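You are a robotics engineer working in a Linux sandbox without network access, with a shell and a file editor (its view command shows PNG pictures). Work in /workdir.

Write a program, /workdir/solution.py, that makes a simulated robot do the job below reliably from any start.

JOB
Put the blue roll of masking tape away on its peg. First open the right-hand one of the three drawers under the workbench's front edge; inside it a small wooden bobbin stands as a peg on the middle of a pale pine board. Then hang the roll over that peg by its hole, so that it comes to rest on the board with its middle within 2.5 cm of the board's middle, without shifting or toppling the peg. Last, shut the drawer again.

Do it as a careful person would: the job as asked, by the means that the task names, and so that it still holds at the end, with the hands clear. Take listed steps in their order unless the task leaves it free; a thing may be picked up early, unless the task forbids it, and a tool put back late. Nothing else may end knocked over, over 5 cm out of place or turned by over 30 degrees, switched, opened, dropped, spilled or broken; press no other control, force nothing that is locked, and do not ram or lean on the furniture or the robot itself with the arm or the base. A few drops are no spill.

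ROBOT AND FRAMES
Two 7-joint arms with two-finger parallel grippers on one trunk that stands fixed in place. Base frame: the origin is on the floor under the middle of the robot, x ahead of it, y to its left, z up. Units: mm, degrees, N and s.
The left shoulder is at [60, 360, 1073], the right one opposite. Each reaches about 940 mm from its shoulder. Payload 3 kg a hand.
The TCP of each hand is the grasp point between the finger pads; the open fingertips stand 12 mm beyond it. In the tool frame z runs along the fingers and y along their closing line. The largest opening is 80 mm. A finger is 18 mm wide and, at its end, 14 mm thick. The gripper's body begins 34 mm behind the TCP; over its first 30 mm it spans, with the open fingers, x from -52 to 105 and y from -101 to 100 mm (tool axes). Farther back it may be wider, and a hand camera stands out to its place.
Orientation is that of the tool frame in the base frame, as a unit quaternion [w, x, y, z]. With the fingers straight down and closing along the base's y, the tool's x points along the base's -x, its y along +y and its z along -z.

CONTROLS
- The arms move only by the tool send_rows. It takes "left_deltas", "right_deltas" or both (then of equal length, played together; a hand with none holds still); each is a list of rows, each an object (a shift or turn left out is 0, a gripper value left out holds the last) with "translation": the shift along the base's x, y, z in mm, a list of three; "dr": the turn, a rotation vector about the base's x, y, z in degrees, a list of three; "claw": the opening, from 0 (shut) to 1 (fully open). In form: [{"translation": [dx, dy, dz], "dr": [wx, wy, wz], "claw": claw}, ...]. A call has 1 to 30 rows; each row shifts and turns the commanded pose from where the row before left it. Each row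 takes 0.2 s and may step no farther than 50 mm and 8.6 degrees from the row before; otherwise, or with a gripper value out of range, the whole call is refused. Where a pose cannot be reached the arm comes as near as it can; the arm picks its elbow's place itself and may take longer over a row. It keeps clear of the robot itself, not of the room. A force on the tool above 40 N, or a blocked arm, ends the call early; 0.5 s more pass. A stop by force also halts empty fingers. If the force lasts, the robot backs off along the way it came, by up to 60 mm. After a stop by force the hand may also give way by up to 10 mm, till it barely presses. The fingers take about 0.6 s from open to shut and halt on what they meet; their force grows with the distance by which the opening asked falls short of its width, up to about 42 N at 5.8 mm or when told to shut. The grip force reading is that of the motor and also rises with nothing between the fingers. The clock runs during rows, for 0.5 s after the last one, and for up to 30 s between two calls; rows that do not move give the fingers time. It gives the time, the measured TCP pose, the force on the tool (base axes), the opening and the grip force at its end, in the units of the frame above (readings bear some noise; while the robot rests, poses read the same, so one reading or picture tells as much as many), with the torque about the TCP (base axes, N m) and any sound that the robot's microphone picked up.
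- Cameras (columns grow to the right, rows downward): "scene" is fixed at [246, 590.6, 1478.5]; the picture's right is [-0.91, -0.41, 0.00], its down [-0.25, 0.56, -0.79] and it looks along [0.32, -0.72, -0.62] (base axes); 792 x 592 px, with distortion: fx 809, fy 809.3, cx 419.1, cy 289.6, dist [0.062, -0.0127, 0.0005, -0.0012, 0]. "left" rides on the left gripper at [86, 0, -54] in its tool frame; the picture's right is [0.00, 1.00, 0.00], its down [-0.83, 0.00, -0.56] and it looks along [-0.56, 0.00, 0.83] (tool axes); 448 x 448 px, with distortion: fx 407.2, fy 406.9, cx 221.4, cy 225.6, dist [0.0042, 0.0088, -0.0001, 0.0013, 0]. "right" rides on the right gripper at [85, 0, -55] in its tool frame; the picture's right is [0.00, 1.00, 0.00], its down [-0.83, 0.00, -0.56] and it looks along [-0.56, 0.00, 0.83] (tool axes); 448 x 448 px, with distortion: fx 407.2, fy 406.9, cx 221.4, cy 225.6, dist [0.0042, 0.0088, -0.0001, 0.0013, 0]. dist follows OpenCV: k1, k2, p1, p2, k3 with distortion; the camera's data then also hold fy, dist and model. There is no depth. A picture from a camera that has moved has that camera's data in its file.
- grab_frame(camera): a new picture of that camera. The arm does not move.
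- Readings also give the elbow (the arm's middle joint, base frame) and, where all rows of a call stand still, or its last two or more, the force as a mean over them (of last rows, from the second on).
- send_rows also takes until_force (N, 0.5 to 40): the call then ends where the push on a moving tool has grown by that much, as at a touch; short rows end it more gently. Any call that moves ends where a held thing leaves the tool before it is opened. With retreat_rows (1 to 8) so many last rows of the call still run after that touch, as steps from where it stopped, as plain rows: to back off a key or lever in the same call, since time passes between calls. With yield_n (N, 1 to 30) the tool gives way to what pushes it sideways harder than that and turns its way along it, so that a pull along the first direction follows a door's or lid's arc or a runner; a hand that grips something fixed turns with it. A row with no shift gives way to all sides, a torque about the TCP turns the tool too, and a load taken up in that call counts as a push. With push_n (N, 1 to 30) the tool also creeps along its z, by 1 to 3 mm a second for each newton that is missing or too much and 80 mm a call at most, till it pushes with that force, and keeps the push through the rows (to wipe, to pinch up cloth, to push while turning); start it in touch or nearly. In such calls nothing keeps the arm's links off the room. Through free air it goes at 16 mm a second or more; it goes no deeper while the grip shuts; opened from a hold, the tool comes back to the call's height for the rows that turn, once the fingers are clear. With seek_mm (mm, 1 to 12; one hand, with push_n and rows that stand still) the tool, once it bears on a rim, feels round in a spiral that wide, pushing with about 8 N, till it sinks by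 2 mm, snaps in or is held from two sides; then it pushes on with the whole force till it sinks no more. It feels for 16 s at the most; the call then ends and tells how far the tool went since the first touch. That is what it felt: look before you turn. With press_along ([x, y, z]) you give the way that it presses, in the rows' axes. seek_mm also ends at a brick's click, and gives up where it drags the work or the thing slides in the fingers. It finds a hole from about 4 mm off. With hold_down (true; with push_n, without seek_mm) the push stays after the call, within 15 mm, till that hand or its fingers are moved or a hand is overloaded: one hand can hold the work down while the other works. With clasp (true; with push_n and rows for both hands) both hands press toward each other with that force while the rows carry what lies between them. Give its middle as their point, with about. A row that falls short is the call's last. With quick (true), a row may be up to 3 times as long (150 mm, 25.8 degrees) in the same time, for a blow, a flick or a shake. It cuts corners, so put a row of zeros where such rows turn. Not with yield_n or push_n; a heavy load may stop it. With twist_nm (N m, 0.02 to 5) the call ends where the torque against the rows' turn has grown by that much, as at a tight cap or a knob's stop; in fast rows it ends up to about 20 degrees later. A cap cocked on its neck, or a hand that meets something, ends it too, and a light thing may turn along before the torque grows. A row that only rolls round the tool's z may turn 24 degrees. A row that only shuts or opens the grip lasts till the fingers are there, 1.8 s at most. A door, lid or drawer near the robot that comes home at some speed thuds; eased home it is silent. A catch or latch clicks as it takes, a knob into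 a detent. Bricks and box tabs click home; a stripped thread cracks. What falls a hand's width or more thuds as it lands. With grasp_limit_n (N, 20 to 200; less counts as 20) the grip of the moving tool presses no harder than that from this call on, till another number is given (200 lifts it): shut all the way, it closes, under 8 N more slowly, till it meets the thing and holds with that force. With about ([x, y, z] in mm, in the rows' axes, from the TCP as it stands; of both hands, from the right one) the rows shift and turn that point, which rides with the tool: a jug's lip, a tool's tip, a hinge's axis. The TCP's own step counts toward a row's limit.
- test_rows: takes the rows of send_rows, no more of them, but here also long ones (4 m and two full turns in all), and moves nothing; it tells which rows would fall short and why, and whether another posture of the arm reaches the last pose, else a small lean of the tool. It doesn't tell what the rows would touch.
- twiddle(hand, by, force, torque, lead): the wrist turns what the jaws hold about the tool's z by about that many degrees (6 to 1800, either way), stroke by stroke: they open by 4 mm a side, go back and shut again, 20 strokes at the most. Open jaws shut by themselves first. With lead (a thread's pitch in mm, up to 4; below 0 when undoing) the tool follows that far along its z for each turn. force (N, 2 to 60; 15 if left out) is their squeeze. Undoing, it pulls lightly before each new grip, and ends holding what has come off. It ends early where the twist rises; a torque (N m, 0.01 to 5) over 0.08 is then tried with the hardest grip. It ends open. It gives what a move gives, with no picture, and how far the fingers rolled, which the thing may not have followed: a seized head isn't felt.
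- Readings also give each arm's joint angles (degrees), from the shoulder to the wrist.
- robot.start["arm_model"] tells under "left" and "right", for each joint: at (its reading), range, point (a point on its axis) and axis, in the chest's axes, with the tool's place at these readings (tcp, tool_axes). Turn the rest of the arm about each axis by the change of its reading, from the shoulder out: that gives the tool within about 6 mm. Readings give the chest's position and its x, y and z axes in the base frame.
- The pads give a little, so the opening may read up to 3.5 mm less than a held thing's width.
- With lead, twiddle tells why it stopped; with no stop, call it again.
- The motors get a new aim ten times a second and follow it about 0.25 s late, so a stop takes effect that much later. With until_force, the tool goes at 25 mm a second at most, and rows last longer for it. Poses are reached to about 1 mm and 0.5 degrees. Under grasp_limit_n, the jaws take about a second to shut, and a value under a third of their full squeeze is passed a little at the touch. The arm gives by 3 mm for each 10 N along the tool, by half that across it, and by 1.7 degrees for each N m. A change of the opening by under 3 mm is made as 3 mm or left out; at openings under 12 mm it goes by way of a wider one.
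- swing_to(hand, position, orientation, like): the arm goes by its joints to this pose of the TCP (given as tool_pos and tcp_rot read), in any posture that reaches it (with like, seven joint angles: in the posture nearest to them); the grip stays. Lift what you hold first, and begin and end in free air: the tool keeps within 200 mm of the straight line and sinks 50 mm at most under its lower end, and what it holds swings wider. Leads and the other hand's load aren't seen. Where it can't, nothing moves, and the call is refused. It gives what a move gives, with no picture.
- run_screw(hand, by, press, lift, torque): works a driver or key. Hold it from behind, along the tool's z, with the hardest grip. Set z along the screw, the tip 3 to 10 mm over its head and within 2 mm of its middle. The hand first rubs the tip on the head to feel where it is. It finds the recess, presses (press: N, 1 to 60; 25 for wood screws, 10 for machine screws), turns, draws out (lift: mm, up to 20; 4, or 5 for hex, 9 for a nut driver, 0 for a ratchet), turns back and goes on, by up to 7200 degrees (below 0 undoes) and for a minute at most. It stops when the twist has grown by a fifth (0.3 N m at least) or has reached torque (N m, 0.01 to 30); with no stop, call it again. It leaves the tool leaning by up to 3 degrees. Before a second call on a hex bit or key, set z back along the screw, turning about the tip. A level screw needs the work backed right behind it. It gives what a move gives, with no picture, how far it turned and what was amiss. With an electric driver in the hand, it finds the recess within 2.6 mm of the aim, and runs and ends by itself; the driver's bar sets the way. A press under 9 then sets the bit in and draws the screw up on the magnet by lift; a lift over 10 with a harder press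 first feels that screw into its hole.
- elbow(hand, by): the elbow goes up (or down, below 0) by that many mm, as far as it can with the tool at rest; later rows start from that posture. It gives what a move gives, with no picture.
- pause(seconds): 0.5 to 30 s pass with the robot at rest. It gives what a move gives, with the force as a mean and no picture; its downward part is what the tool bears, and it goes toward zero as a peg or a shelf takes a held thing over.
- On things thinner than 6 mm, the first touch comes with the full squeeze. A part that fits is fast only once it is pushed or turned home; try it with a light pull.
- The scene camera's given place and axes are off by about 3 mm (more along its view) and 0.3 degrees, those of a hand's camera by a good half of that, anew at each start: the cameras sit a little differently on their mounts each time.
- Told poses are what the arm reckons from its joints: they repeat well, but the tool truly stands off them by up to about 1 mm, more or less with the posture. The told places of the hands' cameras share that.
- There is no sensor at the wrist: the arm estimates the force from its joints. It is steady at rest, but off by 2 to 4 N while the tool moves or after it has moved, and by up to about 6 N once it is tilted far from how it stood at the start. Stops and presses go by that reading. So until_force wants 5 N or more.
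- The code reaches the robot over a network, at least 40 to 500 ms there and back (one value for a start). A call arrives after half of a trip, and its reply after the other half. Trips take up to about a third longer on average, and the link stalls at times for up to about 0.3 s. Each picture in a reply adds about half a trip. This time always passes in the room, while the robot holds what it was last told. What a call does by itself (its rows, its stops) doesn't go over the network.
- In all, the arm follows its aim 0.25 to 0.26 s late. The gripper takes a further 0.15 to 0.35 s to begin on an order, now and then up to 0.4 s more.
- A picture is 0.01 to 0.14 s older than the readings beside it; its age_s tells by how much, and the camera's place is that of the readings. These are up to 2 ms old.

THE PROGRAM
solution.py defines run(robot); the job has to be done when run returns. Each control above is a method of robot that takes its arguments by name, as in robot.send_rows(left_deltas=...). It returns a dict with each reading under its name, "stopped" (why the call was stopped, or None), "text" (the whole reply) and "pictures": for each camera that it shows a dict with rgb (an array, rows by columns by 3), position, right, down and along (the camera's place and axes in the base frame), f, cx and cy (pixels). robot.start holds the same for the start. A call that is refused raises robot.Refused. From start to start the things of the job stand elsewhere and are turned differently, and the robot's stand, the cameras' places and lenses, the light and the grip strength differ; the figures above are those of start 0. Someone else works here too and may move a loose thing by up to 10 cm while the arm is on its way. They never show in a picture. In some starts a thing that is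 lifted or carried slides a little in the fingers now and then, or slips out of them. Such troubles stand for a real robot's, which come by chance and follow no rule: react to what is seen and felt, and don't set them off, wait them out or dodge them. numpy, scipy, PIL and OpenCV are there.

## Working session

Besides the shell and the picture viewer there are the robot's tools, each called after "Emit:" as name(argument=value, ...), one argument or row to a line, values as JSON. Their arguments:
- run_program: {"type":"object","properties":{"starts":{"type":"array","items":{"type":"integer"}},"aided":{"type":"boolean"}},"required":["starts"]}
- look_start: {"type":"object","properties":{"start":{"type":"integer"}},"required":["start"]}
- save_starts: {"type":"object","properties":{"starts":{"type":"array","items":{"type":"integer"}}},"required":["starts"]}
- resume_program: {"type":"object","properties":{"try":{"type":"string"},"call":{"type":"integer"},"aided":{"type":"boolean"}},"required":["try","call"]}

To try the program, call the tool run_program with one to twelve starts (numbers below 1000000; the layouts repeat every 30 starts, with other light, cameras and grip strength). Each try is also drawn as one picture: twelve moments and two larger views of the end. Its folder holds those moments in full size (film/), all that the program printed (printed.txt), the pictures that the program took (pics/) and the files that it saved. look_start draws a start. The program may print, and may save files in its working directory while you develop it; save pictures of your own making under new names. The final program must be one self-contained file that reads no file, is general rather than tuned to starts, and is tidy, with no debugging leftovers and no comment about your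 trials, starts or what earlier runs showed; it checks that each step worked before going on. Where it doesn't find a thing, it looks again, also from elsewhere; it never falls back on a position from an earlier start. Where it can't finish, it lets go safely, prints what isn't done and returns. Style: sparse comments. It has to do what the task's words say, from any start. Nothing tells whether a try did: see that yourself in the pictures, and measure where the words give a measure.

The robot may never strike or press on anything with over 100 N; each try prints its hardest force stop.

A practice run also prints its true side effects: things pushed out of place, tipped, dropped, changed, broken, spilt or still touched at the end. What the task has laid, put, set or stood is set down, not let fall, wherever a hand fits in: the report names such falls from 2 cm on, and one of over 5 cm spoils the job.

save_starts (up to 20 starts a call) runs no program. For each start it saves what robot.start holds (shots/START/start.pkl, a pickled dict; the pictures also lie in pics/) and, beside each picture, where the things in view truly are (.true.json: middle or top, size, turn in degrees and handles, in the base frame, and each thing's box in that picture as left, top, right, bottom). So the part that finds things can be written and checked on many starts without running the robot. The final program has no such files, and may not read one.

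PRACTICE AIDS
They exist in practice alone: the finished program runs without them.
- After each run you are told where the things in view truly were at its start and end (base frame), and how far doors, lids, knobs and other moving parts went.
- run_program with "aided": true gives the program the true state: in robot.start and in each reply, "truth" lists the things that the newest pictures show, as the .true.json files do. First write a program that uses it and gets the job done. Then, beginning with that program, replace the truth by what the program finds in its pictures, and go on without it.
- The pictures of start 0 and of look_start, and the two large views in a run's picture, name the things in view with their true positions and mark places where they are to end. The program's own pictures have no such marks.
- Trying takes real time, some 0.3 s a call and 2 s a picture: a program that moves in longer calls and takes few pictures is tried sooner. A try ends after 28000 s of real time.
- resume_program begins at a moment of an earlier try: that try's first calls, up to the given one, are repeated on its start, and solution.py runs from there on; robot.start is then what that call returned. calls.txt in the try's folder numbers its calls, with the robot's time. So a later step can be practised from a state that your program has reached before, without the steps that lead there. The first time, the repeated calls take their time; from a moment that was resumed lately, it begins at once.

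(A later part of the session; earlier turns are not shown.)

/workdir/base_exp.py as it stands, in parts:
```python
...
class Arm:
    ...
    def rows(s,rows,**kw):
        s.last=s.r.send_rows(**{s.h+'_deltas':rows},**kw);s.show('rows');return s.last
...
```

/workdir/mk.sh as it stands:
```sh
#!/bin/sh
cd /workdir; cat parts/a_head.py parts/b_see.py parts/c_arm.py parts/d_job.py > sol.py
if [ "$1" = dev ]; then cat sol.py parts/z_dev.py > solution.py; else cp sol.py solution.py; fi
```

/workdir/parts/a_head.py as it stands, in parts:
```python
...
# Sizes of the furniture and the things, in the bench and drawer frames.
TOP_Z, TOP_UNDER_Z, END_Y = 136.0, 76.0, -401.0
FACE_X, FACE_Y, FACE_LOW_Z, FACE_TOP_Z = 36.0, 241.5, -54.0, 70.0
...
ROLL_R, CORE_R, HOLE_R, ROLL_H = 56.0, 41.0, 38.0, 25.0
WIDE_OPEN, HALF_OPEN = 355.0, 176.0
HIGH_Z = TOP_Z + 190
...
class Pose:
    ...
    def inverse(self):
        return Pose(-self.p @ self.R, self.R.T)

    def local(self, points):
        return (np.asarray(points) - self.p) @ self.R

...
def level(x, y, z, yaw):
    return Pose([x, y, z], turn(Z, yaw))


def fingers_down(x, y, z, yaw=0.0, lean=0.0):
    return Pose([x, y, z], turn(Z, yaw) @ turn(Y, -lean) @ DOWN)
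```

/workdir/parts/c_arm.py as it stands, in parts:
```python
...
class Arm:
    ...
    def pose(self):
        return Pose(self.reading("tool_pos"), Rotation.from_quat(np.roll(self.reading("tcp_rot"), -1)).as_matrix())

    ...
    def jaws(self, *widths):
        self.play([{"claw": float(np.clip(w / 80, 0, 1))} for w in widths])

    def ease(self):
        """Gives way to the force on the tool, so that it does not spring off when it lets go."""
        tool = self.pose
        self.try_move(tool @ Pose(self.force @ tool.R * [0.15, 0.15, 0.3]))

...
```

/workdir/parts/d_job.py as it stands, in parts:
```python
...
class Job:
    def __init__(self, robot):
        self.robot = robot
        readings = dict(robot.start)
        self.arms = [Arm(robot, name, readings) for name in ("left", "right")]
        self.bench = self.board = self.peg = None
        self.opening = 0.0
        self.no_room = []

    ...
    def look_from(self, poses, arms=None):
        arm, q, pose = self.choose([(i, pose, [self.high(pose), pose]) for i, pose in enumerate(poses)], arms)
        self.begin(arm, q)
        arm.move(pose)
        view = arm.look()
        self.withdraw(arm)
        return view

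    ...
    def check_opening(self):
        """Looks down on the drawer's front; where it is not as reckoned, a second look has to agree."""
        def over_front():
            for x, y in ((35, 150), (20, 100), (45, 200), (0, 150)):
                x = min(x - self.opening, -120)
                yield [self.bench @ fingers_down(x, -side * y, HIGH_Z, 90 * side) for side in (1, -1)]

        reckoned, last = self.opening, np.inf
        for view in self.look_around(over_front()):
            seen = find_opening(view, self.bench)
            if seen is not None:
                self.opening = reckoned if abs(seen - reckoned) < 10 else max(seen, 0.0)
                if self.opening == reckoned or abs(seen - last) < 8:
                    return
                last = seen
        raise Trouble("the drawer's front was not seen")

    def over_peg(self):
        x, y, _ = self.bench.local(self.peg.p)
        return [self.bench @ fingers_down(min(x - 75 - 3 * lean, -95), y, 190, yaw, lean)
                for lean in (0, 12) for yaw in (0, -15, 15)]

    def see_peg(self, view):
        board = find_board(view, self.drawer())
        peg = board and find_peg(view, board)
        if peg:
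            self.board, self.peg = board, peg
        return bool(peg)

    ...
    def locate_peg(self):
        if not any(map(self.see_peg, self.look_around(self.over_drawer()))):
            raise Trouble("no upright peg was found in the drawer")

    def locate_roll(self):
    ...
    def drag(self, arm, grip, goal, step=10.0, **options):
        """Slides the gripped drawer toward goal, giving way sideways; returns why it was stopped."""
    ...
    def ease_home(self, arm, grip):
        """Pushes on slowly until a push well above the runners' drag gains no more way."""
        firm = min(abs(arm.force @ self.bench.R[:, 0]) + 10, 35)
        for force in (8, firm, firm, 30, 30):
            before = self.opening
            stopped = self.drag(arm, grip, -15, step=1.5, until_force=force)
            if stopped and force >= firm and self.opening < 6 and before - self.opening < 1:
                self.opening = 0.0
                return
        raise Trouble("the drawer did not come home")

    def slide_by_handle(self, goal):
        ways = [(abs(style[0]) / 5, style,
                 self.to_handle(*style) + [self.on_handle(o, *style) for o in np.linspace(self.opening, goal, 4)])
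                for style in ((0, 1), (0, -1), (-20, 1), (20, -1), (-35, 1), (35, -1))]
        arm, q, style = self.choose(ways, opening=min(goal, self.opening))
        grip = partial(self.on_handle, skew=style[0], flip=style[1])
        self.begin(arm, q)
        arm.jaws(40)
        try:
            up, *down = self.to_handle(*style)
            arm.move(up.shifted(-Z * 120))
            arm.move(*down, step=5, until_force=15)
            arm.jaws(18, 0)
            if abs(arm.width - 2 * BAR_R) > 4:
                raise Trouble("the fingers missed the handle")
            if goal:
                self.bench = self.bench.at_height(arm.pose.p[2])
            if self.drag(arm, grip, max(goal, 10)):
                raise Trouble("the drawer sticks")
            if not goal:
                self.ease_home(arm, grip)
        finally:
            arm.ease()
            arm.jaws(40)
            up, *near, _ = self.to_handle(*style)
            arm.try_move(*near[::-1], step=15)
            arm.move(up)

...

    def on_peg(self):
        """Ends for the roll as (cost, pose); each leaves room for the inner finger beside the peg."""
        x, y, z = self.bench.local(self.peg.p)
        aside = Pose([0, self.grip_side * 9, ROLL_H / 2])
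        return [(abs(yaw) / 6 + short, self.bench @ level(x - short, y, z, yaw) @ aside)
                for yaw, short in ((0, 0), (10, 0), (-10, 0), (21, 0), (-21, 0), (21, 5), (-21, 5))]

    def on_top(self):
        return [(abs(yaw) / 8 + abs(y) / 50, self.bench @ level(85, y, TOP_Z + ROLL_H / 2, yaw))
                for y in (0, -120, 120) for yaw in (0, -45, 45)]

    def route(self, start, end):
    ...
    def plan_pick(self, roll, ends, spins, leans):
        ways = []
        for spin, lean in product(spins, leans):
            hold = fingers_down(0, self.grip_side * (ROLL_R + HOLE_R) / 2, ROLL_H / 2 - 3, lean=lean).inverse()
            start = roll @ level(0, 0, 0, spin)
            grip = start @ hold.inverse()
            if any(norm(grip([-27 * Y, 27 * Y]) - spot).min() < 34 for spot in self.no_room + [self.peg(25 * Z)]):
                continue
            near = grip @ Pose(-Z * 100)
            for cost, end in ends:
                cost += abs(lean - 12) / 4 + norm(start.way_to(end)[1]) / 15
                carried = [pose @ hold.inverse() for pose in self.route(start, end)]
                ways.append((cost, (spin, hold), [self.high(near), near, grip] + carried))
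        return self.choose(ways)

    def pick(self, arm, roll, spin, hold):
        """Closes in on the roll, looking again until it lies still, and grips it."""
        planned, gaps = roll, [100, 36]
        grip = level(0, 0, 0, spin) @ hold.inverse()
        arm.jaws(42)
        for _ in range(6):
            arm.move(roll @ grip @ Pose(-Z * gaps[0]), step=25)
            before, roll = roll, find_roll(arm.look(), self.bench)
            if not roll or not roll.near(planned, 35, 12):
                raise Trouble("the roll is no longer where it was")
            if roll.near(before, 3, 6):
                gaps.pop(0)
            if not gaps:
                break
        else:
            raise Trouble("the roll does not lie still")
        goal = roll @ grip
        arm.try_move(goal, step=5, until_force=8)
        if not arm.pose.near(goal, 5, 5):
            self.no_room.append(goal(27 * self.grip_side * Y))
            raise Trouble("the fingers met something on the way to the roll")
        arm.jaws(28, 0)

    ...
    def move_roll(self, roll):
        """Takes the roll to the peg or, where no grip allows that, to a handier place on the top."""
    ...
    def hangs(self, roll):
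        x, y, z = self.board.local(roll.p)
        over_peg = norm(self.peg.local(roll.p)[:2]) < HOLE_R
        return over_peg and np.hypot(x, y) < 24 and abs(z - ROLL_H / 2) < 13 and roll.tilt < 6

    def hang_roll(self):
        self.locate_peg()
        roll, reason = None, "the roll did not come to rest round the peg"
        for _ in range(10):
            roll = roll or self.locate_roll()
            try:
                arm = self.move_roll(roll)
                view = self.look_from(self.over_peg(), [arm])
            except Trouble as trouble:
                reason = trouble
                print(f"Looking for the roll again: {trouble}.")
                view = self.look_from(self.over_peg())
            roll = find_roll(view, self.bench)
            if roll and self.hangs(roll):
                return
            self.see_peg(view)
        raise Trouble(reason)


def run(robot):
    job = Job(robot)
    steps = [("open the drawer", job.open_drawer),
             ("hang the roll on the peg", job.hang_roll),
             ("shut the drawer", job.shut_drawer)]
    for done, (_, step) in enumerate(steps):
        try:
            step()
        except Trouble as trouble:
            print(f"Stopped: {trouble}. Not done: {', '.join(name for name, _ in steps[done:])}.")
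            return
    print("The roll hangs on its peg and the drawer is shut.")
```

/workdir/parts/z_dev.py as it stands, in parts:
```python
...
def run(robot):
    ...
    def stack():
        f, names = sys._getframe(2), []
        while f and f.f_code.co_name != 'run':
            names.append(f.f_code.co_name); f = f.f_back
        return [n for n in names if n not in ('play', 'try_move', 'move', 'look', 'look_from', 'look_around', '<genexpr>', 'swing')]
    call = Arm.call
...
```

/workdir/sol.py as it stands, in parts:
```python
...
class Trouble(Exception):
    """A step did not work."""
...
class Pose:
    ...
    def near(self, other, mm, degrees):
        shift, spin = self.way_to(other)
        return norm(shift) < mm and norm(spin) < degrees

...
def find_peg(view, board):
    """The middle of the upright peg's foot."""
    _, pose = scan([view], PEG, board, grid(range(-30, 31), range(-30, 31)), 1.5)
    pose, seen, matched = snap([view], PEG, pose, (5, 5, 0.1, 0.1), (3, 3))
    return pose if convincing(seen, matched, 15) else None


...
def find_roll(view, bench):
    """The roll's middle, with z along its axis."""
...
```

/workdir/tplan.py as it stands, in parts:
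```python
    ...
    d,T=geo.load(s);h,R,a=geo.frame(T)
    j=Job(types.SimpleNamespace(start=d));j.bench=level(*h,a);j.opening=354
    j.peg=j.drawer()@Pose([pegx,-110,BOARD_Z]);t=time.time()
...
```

```bash
cd /workdir && grep -c "None" runs/008_*/moves.txt; grep "None" runs/008_*/moves.txt | grep -v "find_roll None\|find_held" ; grep "find_opening" runs/008_*/moves.txt | awk '{print $1,$3}' | cut -c1-45 | paste - - - -
```

```text
runs/008_start10/moves.txt:4
runs/008_start11/moves.txt:4
runs/008_start12/moves.txt:5
runs/008_start13/moves.txt:7
runs/008_start14/moves.txt:8
runs/008_start15/moves.txt:4
runs/008_start16/moves.txt:5
runs/008_start18/moves.txt:6
runs/008_start26/moves.txt:5
runs/008_start4/moves.txt:5
runs/008_start6/moves.txt:4
runs/008_start9/moves.txt:14
runs/008_start10/moves.txt:   picture 0 locate_bench left tape [753.0, 116.0, 872.0] 0 drawer 0.0 peg None
runs/008_start10/moves.txt:   picture 1 locate_bench right tape [753.0, 116.0, 872.0] 0 drawer 0.0 peg None
runs/008_start10/moves.txt:   picture 2 locate_bench left tape [753.0, 116.0, 872.0] 0 drawer 0.0 peg None
runs/008_start10/moves.txt:   picture 3 check_opening right tape [753.0, 116.0, 872.0] 0 drawer 353.1 peg None
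runs/008_start11/moves.txt:   picture 0 locate_bench left tape [755.0, 74.0, 876.0] 0 drawer 0.0 peg None
runs/008_start11/moves.txt:   picture 1 locate_bench right tape [755.0, 74.0, 876.0] 0 drawer 0.0 peg None
runs/008_start11/moves.txt:   picture 2 locate_bench left tape [755.0, 74.0, 876.0] 0 drawer 0.0 peg None
runs/008_start11/moves.txt:   picture 3 check_opening right tape [755.0, 74.0, 876.0] 0 drawer 350.6 peg None
runs/008_start12/moves.txt:   picture 0 locate_bench left tape [771.0, 18.0, 870.0] 0 drawer 0.0 peg None
runs/008_start12/moves.txt:   picture 1 locate_bench right tape [771.0, 18.0, 870.0] 0 drawer 0.0 peg None
runs/008_start12/moves.txt:   picture 2 locate_bench left tape [771.0, 18.0, 870.0] 0 drawer 0.0 peg None
runs/008_start13/moves.txt:   picture 0 locate_bench left tape [779.0, 205.0, 877.0] 0 drawer 0.0 peg None
runs/008_start13/moves.txt:   picture 1 locate_bench right tape [779.0, 205.0, 877.0] 0 drawer 0.0 peg None
runs/008_start13/moves.txt:   picture 2 locate_bench right tape [779.0, 205.0, 877.0] 0 drawer 0.0 peg None
runs/008_start13/moves.txt:   picture 3 check_opening right tape [779.0, 205.0, 877.0] 0 drawer 353.9 peg None
runs/008_start14/moves.txt:   picture 0 locate_bench left tape [776.0, -195.0, 881.0] 0 drawer 0.0 peg None
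runs/008_start14/moves.txt:   picture 1 locate_bench right tape [776.0, -195.0, 881.0] 0 drawer 0.0 peg None
runs/008_start14/moves.txt:   picture 2 locate_bench right tape [776.0, -195.0, 881.0] 0 drawer 0.0 peg None
runs/008_start15/moves.txt:   picture 0 locate_bench left tape [696.0, 240.0, 882.0] 0 drawer 0.0 peg None
runs/008_start15/moves.txt:   picture 1 locate_bench right tape [696.0, 240.0, 882.0] 0 drawer 0.0 peg None
runs/008_start15/moves.txt:   picture 2 locate_bench right tape [696.0, 240.0, 882.0] 0 drawer 0.0 peg None
runs/008_start15/moves.txt:   picture 3 check_opening right tape [696.0, 240.0, 882.0] 0 drawer 354.1 peg None
runs/008_start16/moves.txt:   picture 0 locate_bench left tape [889.0, 5.0, 880.0] 0 drawer 0.0 peg None
runs/008_start16/moves.txt:   picture 1 locate_bench right tape [889.0, 5.0, 880.0] 0 drawer 0.0 peg None
runs/008_start16/moves.txt:   picture 2 locate_bench right tape [889.0, 5.0, 880.0] 0 drawer 0.0 peg None
runs/008_start16/moves.txt:   picture 3 check_opening right tape [889.0, 5.0, 880.0] 0 drawer 354.3 peg None
runs/008_start18/moves.txt:   picture 0 locate_bench left tape [727.0, 88.0, 882.0] 0 drawer 0.0 peg None
runs/008_start18/moves.txt:   picture 1 locate_bench right tape [727.0, 88.0, 882.0] 0 drawer 0.0 peg None
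runs/008_start18/moves.txt:   picture 2 locate_bench right tape [727.0, 88.0, 882.0] 0 drawer 0.0 peg None
runs/008_start18/moves.txt:   find_peg None (0.1 s)
runs/008_start26/moves.txt:   picture 0 locate_bench left tape [686.0, -200.0, 867.0] 0 drawer 0.0 peg None
runs/008_start26/moves.txt:   picture 1 locate_bench right tape [686.0, -200.0, 867.0] 0 drawer 0.0 peg None
runs/008_start26/moves.txt:   picture 2 locate_bench left tape [686.0, -200.0, 867.0] 0 drawer 0.0 peg None
runs/008_start26/moves.txt:   picture 3 check_opening right tape [686.0, -200.0, 867.0] 0 drawer 353.0 peg None
runs/008_start4/moves.txt:   picture 0 locate_bench left tape [765.0, -4.0, 864.0] 0 drawer 0.0 peg None
runs/008_start4/moves.txt:   picture 1 locate_bench right tape [765.0, -4.0, 864.0] 0 drawer 0.0 peg None
runs/008_start4/moves.txt:   picture 2 locate_bench left tape [765.0, -4.0, 864.0] 0 drawer 0.0 peg None
runs/008_start6/moves.txt:   picture 0 locate_bench left tape [686.0, 342.0, 882.0] 0 drawer 0.0 peg None
runs/008_start6/moves.txt:   picture 1 locate_bench right tape [686.0, 342.0, 882.0] 0 drawer 0.0 peg None
runs/008_start6/moves.txt:   picture 2 locate_bench right tape [686.0, 342.0, 882.0] 0 drawer 0.0 peg None
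runs/008_start6/moves.txt:   picture 3 check_opening right tape [686.0, 342.0, 882.0] 0 drawer 354.7 peg None
runs/008_start9/moves.txt:   picture 0 locate_bench left tape [711.0, -219.0, 869.0] 0 drawer 0.0 peg None
runs/008_start9/moves.txt:   picture 1 locate_bench right tape [711.0, -219.0, 869.0] 0 drawer 0.0 peg None
runs/008_start9/moves.txt:   picture 2 locate_bench left tape [711.0, -219.0, 869.0] 0 drawer 0.0 peg None
runs/008_start9/moves.txt:   picture 3 check_opening left tape [711.0, -219.0, 869.0] 0 drawer 354.0 peg None
runs/008_start10/moves.txt: 355.0531100163250	runs/008_start10/moves.txt: 1.631589211027957	runs/008_start11/moves.txt: 356.5435724867825	runs/008_start11/moves.txt: 5.12554995907058
runs/008_start12/moves.txt: 353.5354641051752	runs/008_start12/moves.txt: 1.940904192986257	runs/008_start13/moves.txt: 348.6305523682570	runs/008_start13/moves.txt: -6.74239426605298
runs/008_start14/moves.txt: 352.0265040342207	runs/008_start14/moves.txt: -2.38265875152477	runs/008_start15/moves.txt: 351.4364707272771	runs/008_start15/moves.txt: -3.03914909385414
runs/008_start16/moves.txt: 352.6919297527229	runs/008_start16/moves.txt: 0.238556926095229	runs/008_start18/moves.txt: 354.0432765720869	runs/008_start18/moves.txt: -0.73976752630488
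runs/008_start26/moves.txt: 351.3972548165862	runs/008_start26/moves.txt: 0.884548806084207	runs/008_start4/moves.txt: 353.12781580890965	runs/008_start4/moves.txt: 0.3960261628020803
runs/008_start6/moves.txt: 350.982898398339	runs/008_start6/moves.txt: -2.584373409566331	runs/008_start9/moves.txt: 353.67301026224266	
```

```bash
cd /workdir && cp parts/d_job.py parts/d_job1.py && python - <<'E'
p='parts/a_head.py'; s=open(p).read()
s=s.replace("TOP_Z, TOP_UNDER_Z, END_Y = 136.0,","TOP_Z, TOP_UNDER_Z, END_Y = 137.0,")
s=s.replace("WIDE_OPEN, HALF_OPEN = 355.0, 176.0","WIDE_OPEN, HALF_OPEN = 360.0, 176.0")
open(p,'w').write(s)
p='parts/d_job.py'; s=open(p).read()
old=s[s.index("    def on_peg(self)"):s.index("    def on_top(self)")]
new='''    def on_peg(self):
        """Ends for the roll as (cost, pose); each leaves room for the inner finger beside the peg."""
        x, y, z = self.bench.local(self.peg.p)
        ends = []
        for yaw, short in ((0, 0), (10, 2), (-10, 0), (-21, -3), (21, 3), (21, 8), (21, 13), (30, 13), (21, 16)):
            aside = self.grip_side * min(9, 19 - short)
            end = level(x - short, y + aside, z + ROLL_H / 2, self.grip_side * yaw)
            ends.append((abs(yaw) / 6 + max(short - 3, 0), self.bench @ end))
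        return ends

'''
s=s.replace(old,new)
s=s.replace("hold = fingers_down(0, self.grip_side * (ROLL_R + HOLE_R) / 2, ROLL_H / 2 - 3, lean=lean).inverse()",
"depth = 7 - lean / 8\n            hold = fingers_down(0, self.grip_side * (ROLL_R + HOLE_R) / 2, ROLL_H / 2 - depth, lean=lean).inverse()")
s=s.replace("planned, gaps = roll, [100, 36]","planned, gaps = roll, [100, 40]")
s=s.replace("reckoned if abs(seen - reckoned) < 10","reckoned if abs(seen - reckoned) < 14")
s=s.replace("""            arm.jaws(18, 0)
""","""            for width in (18, 13, 0):
                arm.jaws(width)
                arm.ease()
""")
s=s.replace("stopped = self.drag(arm, grip, -15, step=1.5, until_force=force)","stopped = self.drag(arm, grip, -13, step=0.8, until_force=force)")
open(p,'w').write(s)
E
./mk.sh dev; sed -i 's/j.opening=354/j.opening=357/; s/,354)/,357)/g' tplan.py
(OMP_NUM_THREADS=1 python -u tplan.py 355 > /tmp/p355.txt &  OMP_NUM_THREADS=1 python -u tplan.py 362 > /tmp/p362.txt; wait); cut -c1-140 /tmp/p355.txt /tmp/p362.txt
```

```text
0 3 left spin -15 lean 33 end yaw 21 [-16.    3.   12.5] slack 13 15 gap 13 12 t 1.6 
1 1 left spin -15 lean 33 end yaw 21 [-16.    3.   12.5] slack 20 10 gap 13 12 t 2.0 
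2 1 right spin 30 lean 33 end yaw 21 [-16.    3.   12.5] slack 27 9 gap 13 12 t 1.7 
3 -4 left spin 15 lean 33 end yaw 21 [-16.    3.   12.5] slack 17 12 gap 13 12 t 1.7 
4 0 left spin 0 lean 33 end yaw 21 [-16.    3.   12.5] slack 21 17 gap 13 12 t 1.3 
5 -6 left spin 30 lean 33 end yaw 21 [-16.    3.   12.5] slack 32 11 gap 47 12 t 1.8 
6 6 left spin -15 lean 33 end yaw 21 [-16.    3.   12.5] slack 17 10 gap 13 12 t 1.3 
7 -46 right spin 60 lean 33 end yaw 21 [-16.    3.   12.5] slack 11 10 gap 13 12 t 2.1 
8 5 right spin 15 lean 33 end yaw 21 [-16.    3.   12.5] slack 27 10 gap 13 12 t 1.7 
9 -3 left spin 30 lean 33 end yaw 21 [-16.    3.   12.5] slack 21 14 gap 47 12 t 1.6 
10 -2 right spin 15 lean 33 end yaw 21 [-16.    3.   12.5] slack 34 10 gap 13 12 t 1.8 
11 0 left spin 15 lean 33 end yaw 21 [-16.    3.   12.5] slack 23 12 gap 18 12 t 1.7 
12 -6 left spin -30 lean 33 end yaw 21 [-16.    3.   12.5] slack 28 14 gap 13 12 t 1.8 
13 3 left spin 15 lean 33 end yaw 21 [-16.    3.   12.5] slack 17 9 gap 13 12 t 1.6 
14 -6 right spin 15 lean 33 end yaw 21 [-16.    3.   12.5] slack 13 10 gap 13 12 t 1.8 
15 -1 right spin 30 lean 33 end yaw 21 [-16.    3.   12.5] slack 21 10 gap 47 12 t 1.7 
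16 7 right spin 30 lean 33 end yaw 21 [-16.    3.   12.5] slack 14 9 gap 13 12 t 1.2 
17 2 left spin 30 lean 33 end yaw 21 [-16.    3.   12.5] slack 38 21 gap 13 12 t 0.7 
18 5 right spin -30 lean 33 end yaw 21 [-13.    6.   12.5] slack 15 15 gap 13 9 t 1.9 
19 -2 right spin 15 lean 33 end yaw 21 [-16.    3.   12.5] slack 18 9 gap 13 12 t 2.0 
20 2 left spin -15 lean 33 end yaw 21 [-16.    3.   12.5] slack 10 10 gap 15 12 t 2.0 
21 -5 left spin 0 lean 33 end yaw 21 [-16.    3.   12.5] slack 9 9 gap 29 12 t 2.1 
22 0 left spin -30 lean 33 end yaw 21 [-16.    3.   12.5] slack 18 10 gap 13 12 t 2.2 
23 46 left spin -60 lean 33 end yaw 21 [-16.    3.   12.5] slack 20 12 gap 13 12 t 1.3 no top-220 
24 41 right spin 60 lean 33 end yaw 21 [-16.    3.   12.5] slack 38 20 gap 13 12 t 1.2 
25 -5 right spin 30 lean 33 end yaw 21 [-16.    3.   12.5] slack 27 9 gap 44 12 t 1.8 
26 -42 right spin 30 lean 33 end yaw 21 [-16.    3.   12.5] slack 14 16 gap 13 12 t 1.8 no top440 
27 -2 left spin 15 lean 33 end yaw 21 [-16.    3.   12.5] slack 24 10 gap 13 12 t 1.8 
28 0 right spin 15 lean 33 end yaw 21 [-16.    3.   12.5] slack 32 10 gap 13 12 t 1.8 
29 -39 left spin 30 lean 33 end yaw 21 [-16.    3.   12.5] slack 31 10 gap 29 12 t 1.5 no top220 no top440 
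0 FAIL no arm reaches there t 0.3
1 FAIL no arm reaches there t 0.3
2 FAIL no arm reaches there t 0.3
3 FAIL no arm reaches there t 0.3
4 FAIL no arm reaches there t 0.3
5 FAIL no arm reaches there t 0.3
6 FAIL no arm reaches there t 0.3
7 FAIL no arm reaches there t 0.3
8 FAIL no arm reaches there t 0.3
9 FAIL no arm reaches there t 0.3
10 FAIL no arm reaches there t 0.3
11 FAIL no arm reaches there t 0.3
12 FAIL no arm reaches there t 0.3
13 FAIL no arm reaches there t 0.3
14 FAIL no arm reaches there t 0.3
15 FAIL no arm reaches there t 0.3
16 FAIL no arm reaches there t 0.3
17 FAIL no arm reaches there t 0.3
18 FAIL no arm reaches there t 0.3
19 FAIL no arm reaches there t 0.3
20 FAIL no arm reaches there t 0.3
21 FAIL no arm reaches there t 0.3
22 FAIL no arm reaches there t 0.3
23 FAIL no arm reaches there t 0.3
24 FAIL no arm reaches there t 0.3
25 FAIL no arm reaches there t 0.3
26 FAIL no arm reaches there t 0.3
27 FAIL no arm reaches there t 0.3
28 FAIL no arm reaches there t 0.3
29 FAIL no arm reaches there t 0.3
```

```bash
cd /workdir && python - <<'E'
p='parts/d_job.py'; s=open(p).read()
s=s.replace("self.bench = self.board = self.peg = None\n        self.opening","self.bench = self.board = self.peg = self.stray = None\n        self.opening")
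s=s.replace("""            if not roll or not roll.near(planned, 35, 12):
""","""            if not roll or not roll.near(planned, 35, 12):
                self.stray = roll
""")
old=s[s.index("    def hang_roll(self)"):s.index("def run(robot)")]
new='''    def hang_roll(self):
        self.locate_peg()
        roll, reason = None, "the roll did not come to rest round the peg"
        for _ in range(12):
            roll, self.stray = self.stray or roll or self.locate_roll(), None
            try:
                arms = [self.move_roll(roll)]
            except Trouble as trouble:
                arms, reason = None, trouble
                print(f"Looking for the roll again: {trouble}.")
            view = self.look_from(self.over_peg(), arms)
            roll = find_roll(view, self.bench)
            if roll and self.hangs(roll):
                peg = find_peg(view, self.board)
                if not peg or not peg.near(self.peg, 8, 180):
                    print("The peg does not seem to stand where it did.")
                return
            self.see_peg(view)
        raise Trouble(reason)


'''
s=s.replace(old,new)
open(p,'w').write(s)
open('parts/z_drop.py','w').write('''

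_init, _play, _state = Job.__init__, Arm.play, {}
def _job(self, robot):
    _init(self, robot)
    _state.update(job=self, left=int(np.asarray(robot.start['pictures']['scene']['rgb']).sum()) % DROP_ROWS)
    print('DROP at row', _state['left'])
def _drop(self, rows, **o):
    import sys
    job = _state['job']
    if _state['left'] >= 0 and sys._getframe(3).f_code.co_name == 'carry' and 'translation' in rows[0]:
        p = self.pose.p.copy()
        for i, row in enumerate(rows):
            p += row['translation']
            if job.bench.local(p)[0] < 10:
                _state['left'] -= 1
                if _state['left'] < 0:
                    _play(self, rows[:i] + [dict(r, claw=0.32) for r in rows[i:i + 2]] + [{'claw': 0.32}, {'claw': 0.32}, {'claw': 0}], **o)
                    print('dropped at', job.bench.local(self.pose.p).round())
                    return 'test drop'
    return _play(self, rows, **o)
Job.__init__, Arm.play = _job, _drop
DROP_ROWS = 16
''')
E
cat > mk.sh <<'E'
#!/bin/sh
cd /workdir; cat parts/a_head.py parts/b_see.py parts/c_arm.py parts/d_job.py > sol.py
if [ "$1" = dev ]; then cat sol.py parts/z_dev.py > solution.py; elif [ "$1" = drop ]; then cat sol.py parts/z_drop.py parts/z_dev.py > solution.py; else cp sol.py solution.py; fi
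E
sed -i "s/'play', 'try_move'/'play', '_drop', 'try_move'/" parts/z_dev.py; ./mk.sh dev
```

```text
(no output)
```

Emit:
run_program(
  starts=[9,19,20,21,22,25,27,28],
  aided=true,
)

```text
start 9: the program ran to its end; ended at 225 s after 130 calls; force stops 0; side effects: none; picture: runs/009_start9/film.png
truly, at the start (base frame, mm): right bench drawer middle [873.0, -33.0, 709.0], slid to 0.0 (shut 0.0, open 359.0); masking tape middle [711.0, -219.0, 869.0], turned 157.0 degrees
truly, at the end (base frame, mm): right bench drawer middle [873.0, -33.0, 709.0], slid to -0.0 (shut 0.0, open 359.0); masking tape middle [995.0, -143.0, 710.0], turned 150.0 degrees; pine shelf blank middle [1007.0, -150.0, 685.0], turned -3.0 degrees; beech bobbin middle [1007.0, -150.0, 716.0], turned -93.0 degrees
truly, parts that move: right bench drawer slides from 0 (shut) to 359 (open) mm: 0 at the start, 0 to 357.9 on the way, -0 at the end; second screw thread slides from 0 (shut) to 12 (open) mm: 0 at the start, 0 to 0 on the way, 0 at the end; second brass screw turns from 0 (shut) to 2160 (open) degrees: 0 at the start, 0 to 0 on the way, 0 at the end
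Looking for the roll again: the roll is no longer where it was.
The roll hangs on its peg and the drawer is shut.

start 19: the program ran to its end; ended at 244 s after 147 calls; force stops 1, the hardest at 40 N; side effects: none; picture: runs/009_start19/film.png
truly, at the start (base frame, mm): right bench drawer middle [812.0, 42.0, 719.0], slid to 0.0 (shut 0.0, open 359.0); masking tape middle [798.0, -113.0, 880.0], turned -33.0 degrees; walnut peg middle [931.0, 354.0, 918.0], slid to 0.0 (shut 0.0, open 22.0); brass screw middle [972.0, 229.0, 922.0], turned to 0.0 degrees (shut 0.0, open 2160.0); second brass screw middle [971.0, 165.0, 922.0], turned to 0.0 degrees (shut 0.0, open 2160.0); screw thread middle [972.0, 229.0, 915.0], slid to 0.0 (shut 0.0, open 12.0); second screw thread middle [971.0, 165.0, 915.0], slid to 0.0 (shut 0.0, open 12.0); brass hinge leaf middle [975.0, 197.0, 911.0], turned -92.0 degrees; hinge board middle [971.0, 197.0, 887.0], turned -92.0 degrees; oak frame rail middle [932.0, 409.0, 887.0], turned -92.0 degrees; oak stile middle [981.0, 352.0, 887.0], turned -92.0 degrees
truly, at the end (base frame, mm): right bench drawer middle [812.0, 42.0, 719.0], slid to -0.0 (shut 0.0, open 359.0); masking tape middle [797.0, -59.0, 721.0], turned -38.0 degrees
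truly, parts that move: right bench drawer slides from 0 (shut) to 359 (open) mm: 0 at the start, 0 to 357.6 on the way, -0 at the end; walnut peg slides from 0 (shut) to 22 (open) mm: 0 at the start, 0 to 0 on the way, 0 at the end; brass screw turns from 0 (shut) to 2160 (open) degrees: 0 at the start, 0 to 0 on the way, 0 at the end; second brass screw turns from 0 (shut) to 2160 (open) degrees: 0 at the start, 0 to 0 on the way, 0 at the end; screw thread slides from 0 (shut) to 12 (open) mm: 0 at the start, 0 to 0 on the way, 0 at the end; second screw thread slides from 0 (shut) to 12 (open) mm: 0 at the start, 0 to 0 on the way, 0 at the end
Looking for the roll again: the roll is not in the fingers.
The roll hangs on its peg and the drawer is shut.

start 20: the program ran to its end; ended at 208 s after 116 calls; force stops 0; side effects: none; picture: runs/009_start20/film.png
truly, at the start (base frame, mm): right bench drawer middle [840.0, 0.0, 703.0], slid to 0.0 (shut 0.0, open 359.0); masking tape middle [694.0, 236.0, 863.0], turned 21.0 degrees; walnut peg middle [937.0, 319.0, 901.0], slid to 0.0 (shut 0.0, open 22.0)
truly, at the end (base frame, mm): right bench drawer middle [840.0, 0.0, 703.0], slid to -0.0 (shut 0.0, open 359.0); masking tape middle [922.0, -99.0, 704.0], turned 17.0 degrees; pine shelf blank middle [922.0, -107.0, 679.0], turned 2.0 degrees; beech bobbin middle [922.0, -107.0, 709.0], turned -88.0 degrees
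truly, parts that move: right bench drawer slides from 0 (shut) to 359 (open) mm: 0 at the start, 0 to 358.8 on the way, -0 at the end; walnut peg slides from 0 (shut) to 22 (open) mm: 0 at the start, 0 to 0 on the way, 0 at the end; second screw thread slides from 0 (shut) to 12 (open) mm: 0 at the start, 0 to 0 on the way, 0 at the end; second wire nail slides from 0 (shut) to 22 (open) mm: 0 at the start, 0 to 0 on the way, 0 at the end; middle bench drawer slides from 0 (shut) to 359 (open) mm: 0 at the start, 0 to 0 on the way, 0 at the end; screw thread slides from 0 (shut) to 12 (open) mm: 0 at the start, 0 to 0 on the way, 0 at the end
The roll hangs on its peg and the drawer is shut.

start 21: the program ran to its end; ended at 209 s after 115 calls; force stops 0; side effects: none; picture: runs/009_start21/film.png
truly, at the start (base frame, mm): right bench drawer middle [817.0, -32.0, 703.0], slid to 0.0 (shut 0.0, open 359.0); masking tape middle [685.0, 22.0, 863.0], turned 37.0 degrees; walnut peg middle [956.0, 271.0, 902.0], slid to 0.0 (shut 0.0, open 22.0)
truly, at the end (base frame, mm): right bench drawer middle [817.0, -32.0, 703.0], slid to -0.0 (shut 0.0, open 359.0); masking tape middle [933.0, -144.0, 704.0], turned 42.0 degrees; pine shelf blank middle [940.0, -154.0, 679.0], turned -5.0 degrees; beech bobbin middle [940.0, -154.0, 710.0], turned -95.0 degrees
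truly, parts that move: right bench drawer slides from 0 (shut) to 359 (open) mm: 0 at the start, 0 to 358.8 on the way, -0 at the end; walnut peg slides from 0 (shut) to 22 (open) mm: 0 at the start, 0 to 0 on the way, 0 at the end; second screw thread slides from 0 (shut) to 12 (open) mm: 0 at the start, 0 to 0 on the way, 0 at the end; second brass screw turns from 0 (shut) to 2160 (open) degrees: 0 at the start, 0 to 0 on the way, 0 at the end; brass screw turns from 0 (shut) to 2160 (open) degrees: 0 at the start, 0 to 0 on the way, 0 at the end; screw thread slides from 0 (shut) to 12 (open) mm: 0 at the start, 0 to 0 on the way, 0 at the end
The roll hangs on its peg and the drawer is shut.

start 22: the program ran to its end; ended at 242 s after 146 calls; force stops 0; side effects: none; picture: runs/009_start22/film.png
truly, at the start (base frame, mm): right bench drawer middle [791.0, 6.0, 714.0], slid to 0.0 (shut 0.0, open 359.0); masking tape middle [724.0, 47.0, 875.0], turned -144.0 degrees; walnut peg middle [903.0, 321.0, 913.0], slid to 0.0 (shut 0.0, open 22.0); brass screw middle [947.0, 197.0, 917.0], turned to 0.0 degrees (shut 0.0, open 2160.0); second brass screw middle [947.0, 133.0, 917.0], turned to 0.0 degrees (shut 0.0, open 2160.0); screw thread middle [947.0, 197.0, 910.0], slid to 0.0 (shut 0.0, open 12.0); second screw thread middle [947.0, 133.0, 910.0], slid to 0.0 (shut 0.0, open 12.0); brass hinge leaf middle [950.0, 165.0, 906.0], turned -90.0 degrees; hinge board middle [947.0, 165.0, 882.0], turned -90.0 degrees
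truly, at the end (base frame, mm): right bench drawer middle [791.0, 6.0, 714.0], slid to -0.0 (shut 0.0, open 359.0); masking tape middle [785.0, -95.0, 716.0], turned 148.0 degrees; pine shelf blank middle [785.0, -104.0, 691.0], turned 0.0 degrees; beech bobbin middle [785.0, -104.0, 721.0], turned -90.0 degrees
truly, parts that move: right bench drawer slides from 0 (shut) to 359 (open) mm: 0 at the start, 0 to 357.9 on the way, -0 at the end; walnut peg slides from 0 (shut) to 22 (open) mm: 0 at the start, 0 to 0 on the way, 0 at the end; brass screw turns from 0 (shut) to 2160 (open) degrees: 0 at the start, 0 to 0 on the way, 0 at the end; second brass screw turns from 0 (shut) to 2160 (open) degrees: 0 at the start, 0 to 0 on the way, 0 at the end; screw thread slides from 0 (shut) to 12 (open) mm: 0 at the start, 0 to 0 on the way, 0 at the end; second screw thread slides from 0 (shut) to 12 (open) mm: 0 at the start, 0 to 0 on the way, 0 at the end; middle bench drawer slides from 0 (shut) to 359 (open) mm: 0 at the start, 0 to 0 on the way, 0 at the end
Looking for the roll again: the left arm did not get through (stopped in row 5 (left hand): the held thing left the tool; the commanded pose is now the measured one).
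The roll hangs on its peg and the drawer is shut.

start 25: the program ran to its end; ended at 235 s after 136 calls; force stops 0; side effects: none; picture: runs/009_start25/film.png
truly, at the start (base frame, mm): right bench drawer middle [820.0, 13.0, 712.0], slid to 0.0 (shut 0.0, open 359.0); masking tape middle [684.0, 168.0, 873.0], turned -56.0 degrees
truly, at the end (base frame, mm): right bench drawer middle [820.0, 13.0, 712.0], slid to 0.0 (shut 0.0, open 359.0); pine shelf blank middle [835.0, -99.0, 689.0], turned -5.0 degrees; beech bobbin middle [835.0, -99.0, 719.0], turned -95.0 degrees
truly, parts that move: right bench drawer slides from 0 (shut) to 359 (open) mm: 0 at the start, 0 to 357.2 on the way, 0 at the end; second screw thread slides from 0 (shut) to 12 (open) mm: 0 at the start, 0 to 0 on the way, 0 at the end; walnut peg slides from 0 (shut) to 22 (open) mm: 0 at the start, 0 to 0 on the way, 0 at the end; brass screw turns from 0 (shut) to 2160 (open) degrees: 0 at the start, 0 to 0 on the way, 0 at the end; screw thread slides from 0 (shut) to 12 (open) mm: 0 at the start, 0 to 0 on the way, 0 at the end; middle bench drawer slides from 0 (shut) to 359 (open) mm: 0 at the start, 0 to 0 on the way, 0 at the end
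Looking for the roll again: the roll is no longer where it was.
The roll hangs on its peg and the drawer is shut.

start 27: the program ran to its end; ended at 258 s after 148 calls; force stops 1, the hardest at 86 N; side effects: none; picture: runs/009_start27/film.png
truly, at the start (base frame, mm): right bench drawer middle [827.0, 59.0, 707.0], slid to 0.0 (shut 0.0, open 359.0); masking tape middle [774.0, 50.0, 867.0], turned -121.0 degrees
truly, at the end (base frame, mm): right bench drawer middle [827.0, 59.0, 707.0], slid to -0.0 (shut 0.0, open 359.0); masking tape middle [934.0, -49.0, 708.0], turned -96.0 degrees; pine shelf blank middle [940.0, -56.0, 683.0], turned -2.0 degrees; beech bobbin middle [940.0, -56.0, 714.0], turned -92.0 degrees
truly, parts that move: right bench drawer slides from 0 (shut) to 359 (open) mm: 0 at the start, 0 to 357.8 on the way, -0 at the end; second screw thread slides from 0 (shut) to 12 (open) mm: 0 at the start, 0 to 0 on the way, 0 at the end; second brass screw turns from 0 (shut) to 2160 (open) degrees: 0 at the start, 0 to 0 on the way, 0 at the end; brass screw turns from 0 (shut) to 2160 (open) degrees: 0 at the start, 0 to 0 on the way, 0 at the end; screw thread slides from 0 (shut) to 12 (open) mm: 0 at the start, 0 to 0 on the way, 0 at the end; walnut peg slides from 0 (shut) to 22 (open) mm: 0 at the start, 0 to 0 on the way, 0 at the end
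Looking at the drawer again: the drawer slipped from the fingers.
Looking at the drawer again: the drawer slipped from the fingers.
The roll hangs on its peg and the drawer is shut.

start 28: the program ran to its end; ended at 231 s after 114 calls; force stops 0; side effects: none; picture: runs/009_start28/film.png
truly, at the start (base frame, mm): right bench drawer middle [862.0, 45.0, 710.0], slid to 0.0 (shut 0.0, open 359.0); masking tape middle [780.0, 67.0, 870.0], turned -169.0 degrees
truly, at the end (base frame, mm): right bench drawer middle [862.0, 45.0, 710.0], slid to 0.0 (shut 0.0, open 359.0); masking tape middle [864.0, -58.0, 711.0], turned 172.0 degrees; pine shelf blank middle [864.0, -65.0, 686.0], turned 0.0 degrees; beech bobbin middle [864.0, -65.0, 716.0], turned -90.0 degrees
truly, parts that move: right bench drawer slides from 0 (shut) to 359 (open) mm: 0 at the start, 0 to 357.6 on the way, 0 at the end; second screw thread slides from 0 (shut) to 12 (open) mm: 0 at the start, 0 to 0 on the way, 0 at the end; second brass screw turns from 0 (shut) to 2160 (open) degrees: 0 at the start, 0 to 0 on the way, 0 at the end; brass screw turns from 0 (shut) to 2160 (open) degrees: 0 at the start, 0 to 0 on the way, 0 at the end; walnut peg slides from 0 (shut) to 22 (open) mm: 0 at the start, 0 to 0 on the way, 0 at the end; screw thread slides from 0 (shut) to 12 (open) mm: 0 at the start, 0 to 0 on the way, 0 at the end
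The roll hangs on its peg and the drawer is shut.
```

```bash
cd /workdir && sed 's/stops so far.*//; s/the commanded pose.*//' runs/009_start27/moves.txt | cut -c1-230 | head -70
```

```text
1.8 left locate_bench<open_drawer [ 399.2  209.9 1179.7] F [1.  0.1 0.1] w 80.0 q [ 16. -34.   6. 136.   4.  79.   5.] 
3.9 right locate_bench<open_drawer [ 399.7 -210.  1180.7] F [-1.  -0.1  0. ] w 80.0 q [ 16. -35.   6. 135.   4.  79.   5.] 
   picture 0 locate_bench left tape [774.0, 50.0, 867.0] 0 drawer 0.0 peg None
   picture 1 locate_bench right tape [774.0, 50.0, 867.0] 0 drawer 0.0 peg None
   find_bench [613.5  69.  712.8] yaw -2.4 tilt 0.0 (2.1 s)
8.3 left park<begin [ 400.   500.1 1129.9] F [-0.5 -0.3  0.5] w 80.0 q [-22. -34.   0. 143.   0.  72. -22.] 
10.8 right begin<locate_bench [ 453.3   75.6 1040.1] F [0.  0.1 1.2] w 80.0 q [ 47.   3.   4. 125. -33.  41.  77.] 
12.2 right locate_bench<open_drawer [453.3  75.9 902.6] F [-0.6  1.4  1.4] w 80.0 q [ 52.  17.  -3. 127. -47.  27.  92.] 
   picture 2 locate_bench right tape [774.0, 50.0, 867.0] 0 drawer 0.0 peg None
14.0 right withdraw<locate_bench [ 453.5   75.  1040.4] F [-1.8  1.3  0. ] w 80.0 q [ 50.   3.   2. 125. -32.  42.  76.] 
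16.4 right begin<slide_by_handle [ 542.6   72.1 1042. ] F [-1.3 -0.1  1.6] w 80.0 q [ 48.  10.  -1. 120. -82.  40.  23.] 
17.6 right jaws<slide_by_handle [ 542.5   72.  1042.1] F [-1.3 -0.2  1.6] w 40.0 q [ 48.  10.  -1. 120. -82.  40.  23.] 
18.9 right slide_by_handle<slide_to [542.   72.2 922. ] F [-1.1  0.8  2.8] w 40.0 q [ 49.  23.  -1. 118. -96.  39.  41.] 
25.5 right slide_by_handle<slide_to [542.5  72.3 775.2] F [-0.6  1.1  2.4] w 40.0 q [  50.   42.   -3.  110. -107.   41.   58.] 
31.3 right slide_by_handle<slide_to [612.3  69.2 716.7] F [-1.3  1.1  1.4] w 40.0 q [  57.   63.   -9.   94. -119.   65.   74.] 
32.5 right jaws<slide_by_handle [612.3  69.1 716.5] F [-1.   0.9  1.3] w 17.9 q [  57.   63.   -9.   94. -119.   65.   74.] 
33.2 right ease<slide_by_handle [612.3  69.1 716.5] F [-1.   0.9  1.4] w 17.9 q [  57.   63.   -9.   94. -119.   65.   74.] 
34.2 right jaws<slide_by_handle [612.2  69.1 716.5] F [-1.   0.9  1.2] w 13.0 q [  57.   63.   -9.   94. -119.   65.   74.] 
35.0 right ease<slide_by_handle [612.2  69.1 716.5] F [-1.   1.   1.3] w 13.0 q [  57.   63.   -9.   94. -119.   65.   74.] 
36.0 right jaws<slide_by_handle [611.3  69.  716.9] F [-1.2  0.6  1.8] w 9.8 q [  57.   63.   -9.   94. -119.   65.   74.] 
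36.8 right ease<slide_by_handle [611.3  69.  716.9] F [-1.1  0.2  1.9] w 9.8 q [  57.   63.   -9.   94. -119.   65.   74.] 
38.5 right drag<slide_by_handle [561.9  71.2 718.7] F [19.3  4.8  1. ] w 9.8 q [  53.   52.   -5.  103. -112.   46.   66.] 
40.5 right drag<slide_by_handle [493.6  74.3 719.5] F [17.6  3.6  3. ] w 9.9 q [  54.   47.   -2.  111. -108.   45.   65.] 
42.3 right drag<slide_by_handle [436.7  76.8 719.6] F [19.   0.6  2.6] w 9.9 q [  58.   44.    1.  117. -106.   49.   68.] 
43.1 right ease<slide_by_handle [436.7  76.8 719.7] F [ 9.5 -2.4  7.7] w 9.9 q [  58.   44.    1.  117. -106.   49.   68.] 
44.7 right jaws<slide_by_handle [436.7  76.8 719.7] F [0.9 2.2 1.1] w 39.8 q [  58.   44.    1.  117. -106.   49.   68.] 
45.6 right slide_by_handle<slide_to [407.1  78.6 731.1] F [-0.3  2.   1.7] w 39.8 q [  59.   41.    2.  121. -104.   51.   69.] 
48.0 right slide_by_handle<slide_to [ 412.5   77.9 1044.6] F [-0.9  0.3  0.9] w 39.8 q [ 55.  -1.   6. 133. -77.  50.  29.] 
50.8 right begin<slide_by_wall [ 484.4   74.2 1043.7] F [-0.7  0.6 -0.5] w 39.8 q [ 41.  12.   5. 108.  -1.  60. -42.] 
52.0 right jaws<slide_by_wall [ 484.5   74.1 1043.8] F [-0.5  0.6 -0.4] w 59.8 q [ 41.  12.   5. 108.  -1.  60. -42.] 
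53.9 right slide_by_wall<slide_to [484.9  75.  810.6] F [0.1 0.8 0.9] w 59.8 q [ 43.  33.   2. 114.  -2.  33. -40.] 
56.3 right slide_by_wall<slide_to [484.6  74.2 769.7] F [-0.1  0.8  0.7] w 59.8 q [ 44.  38.   1. 112.  -2.  30. -41.] 
58.3 right jaws<slide_by_wall [484.8  74.1 769.6] F [0.3 0.6 0.3] w 22.1 q [ 44.  38.   1. 113.  -2.  29. -41.] 
60.0 right drag<slide_by_wall [433.6  76.3 769.6] F [18.9  1.5 -1. ] w 22.1 q [ 48.  34.   2. 120.  -2.  25. -37.] 
62.0 right drag<slide_by_wall [368.4  79.1 769.5] F [16.6  2.   1. ] w 22.1 q [ 52.  30.   2. 128.  -3.  21. -31.] 
63.8 right drag<slide_by_wall [308.5  81.7 769.4] F [16.7  0.5 -0.8] w 22.1 q [ 58.  28.   3. 134.  -4.  18. -24.] 
65.6 right drag<slide_by_wall [300.7  82.  769.4] F [18.2 -1.5  0.3] w 22.1 q [ 58.  27.   2. 135.  -4.  18. -23.] 
66.4 right ease<slide_by_wall [300.6  82.  769.4] F [11.5  0.5  0.3] w 22.1 q [ 58.  27.   2. 135.  -4.  18. -23.] 
68.0 right jaws<slide_by_wall [300.6  82.  769.4] F [0.7 0.7 0.4] w 60.0 q [ 58.  27.   2. 135.  -4.  18. -23.] 
70.1 right slide_by_wall<slide_to [ 294.6   82.4 1044.3] F [ 0.   0.2 -1.1] w 60.0 q [ 55.  -6.   7. 129.   1.  57. -27.] 
71.7 right begin<check_opening [ 282.3  -67.6 1044.1] F [-0.5  1.2 -0.4] w 60.0 q [ 51. -30.   2. 153.   1.  58. -36.] 
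72.4 right check_opening<slide_to [ 282.3  -67.6 1043.7] F [-0.8  1.2 -0.4] w 60.0 q [ 51. -30.   2. 153.   1.  58. -36.] 
   picture 3 check_opening right tape [774.0, 50.0, 867.0] 0 drawer 357.8 peg None
   find_opening 357.39885403711054 (0.2 s)
75.7 right park<begin [ 399.9 -500.3 1129.9] F [-0.6  0.4 -0.2] w 60.0 q [-22. -34.   0. 143.   0.  72. -22.] 
78.2 left begin<locate_peg [ 408.6   77.1 1043.7] F [-0.2  0.7  0.3] w 80.0 q [ 38. -15.   2. 140.   0.  56.  37.] 
79.0 left locate_peg<hang_roll [ 407.7   78.2 1043.8] F [0.  1.2 0.8] w 80.0 q [ 38. -15.   1. 140.   1.  55.  36.] 
   picture 4 locate_peg left tape [774.0, 50.0, 867.0] 0 drawer 357.8 peg [583.0, -40.0, 714.0]
   find_board [582.2 -38.4 693.6] yaw -2.3 tilt 0.0 (0.6 s)
   find_peg [582.8 -38.5 693.6] yaw -2.3 tilt 0.0 (0.1 s)
   picture 5 locate_roll scene tape [774.0, 50.0, 867.0] 0 drawer 357.8 peg [583.0, -40.0, 714.0]
   find_roll None (0.0 s)
81.1 left begin<locate_roll [ 532.    72.8 1044.1] F [-0.9 -0.8  0.3] w 80.0 q [ 33.  -1.  -0. 127.  -7.  46.  34.] 
82.3 left locate_roll<hang_roll [ 532.1   72.7 1104.2] F [-1.1  0.4  1.1] w 80.0 q [ 33.  -5.   0. 122.  -6.  54.  33.] 
   picture 6 locate_roll left tape [774.0, 50.0, 867.0] 0 drawer 357.8 peg [583.0, -40.0, 714.0]
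   find_roll [780.1  51.  866.4] yaw -2.3 tilt 0.0 (0.5 s)
   plan_pick right [ 23.4  49.1  23.6  56.5 -35.6  62.8  51.8] 0 [  3.1 -47.    7.6] yaw -0.0 tilt 158.0 (2.3 s)
87.5 left park<begin [ 399.5  500.1 1130.4] F [-0.5 -0.8  0.3] w 80.0 q [-22. -34.   0. 143.   0.  72. -22.] 
90.0 right begin<move_roll [ 507.6  -35.6 1043.8] F [-0.2  0.8  0. ] w 60.0 q [ 29.   2.   7. 120.  -0.  58.  38.] 
91.4 right move_roll<hang_roll [507.9 -35.4 907.7] F [-0.1  0.8  0.5] w 60.0 q [ 35.  14.   1. 126.  -1.  39.  39.] 
   picture 7 move_roll right tape [774.0, 50.0, 867.0] 0 drawer 357.8 peg [583.0, -40.0, 714.0]
93.3 right withdraw<move_roll [ 507.7  -36.2 1043. ] F [ 0.2  0.3 -1.5] w 60.0 q [ 34.   2.   2. 120.  -0.  58.  39.] 
   find_board [583.2 -41.  692.4] yaw -2.7 tilt 0.0 (0.5 s)
   find_peg [583.8 -41.1 692.4] yaw -2.7 tilt 0.0 (0.1 s)
96.5 right begin<move_roll [ 744.8   99.4 1043.5] F [-0.7  2.3  1.3] w 60.0 q [ 25.  49.  21.  57. -33.  62.  51.] 
98.1 right jaws<pick [ 744.7   99.3 1043.7] F [-0.8  1.5  1. ] w 41.9 q [ 25.  49.  21.  57. -33.  62.  51.] 
99.4 right pick<move_roll [744.9  99.3 967.7] F [0.  0.5 1.8] w 41.9 q [ 25.  52.  19.  63. -35.  54.  54.] 
   picture 8 pick right tape [774.0, 50.0, 867.0] 0 drawer 357.8 peg [583.0, -40.0, 714.0]
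   find_roll [775.9  49.5 866.4] yaw -2.3 tilt 0.0 (0.5 s)
100.8 right pick<move_roll [739.9  97.3 967.6] F [1.8 1.3 0.9] w 41.9 q [ 24.  50.  19.  65. -35.  53.  55.] 
```

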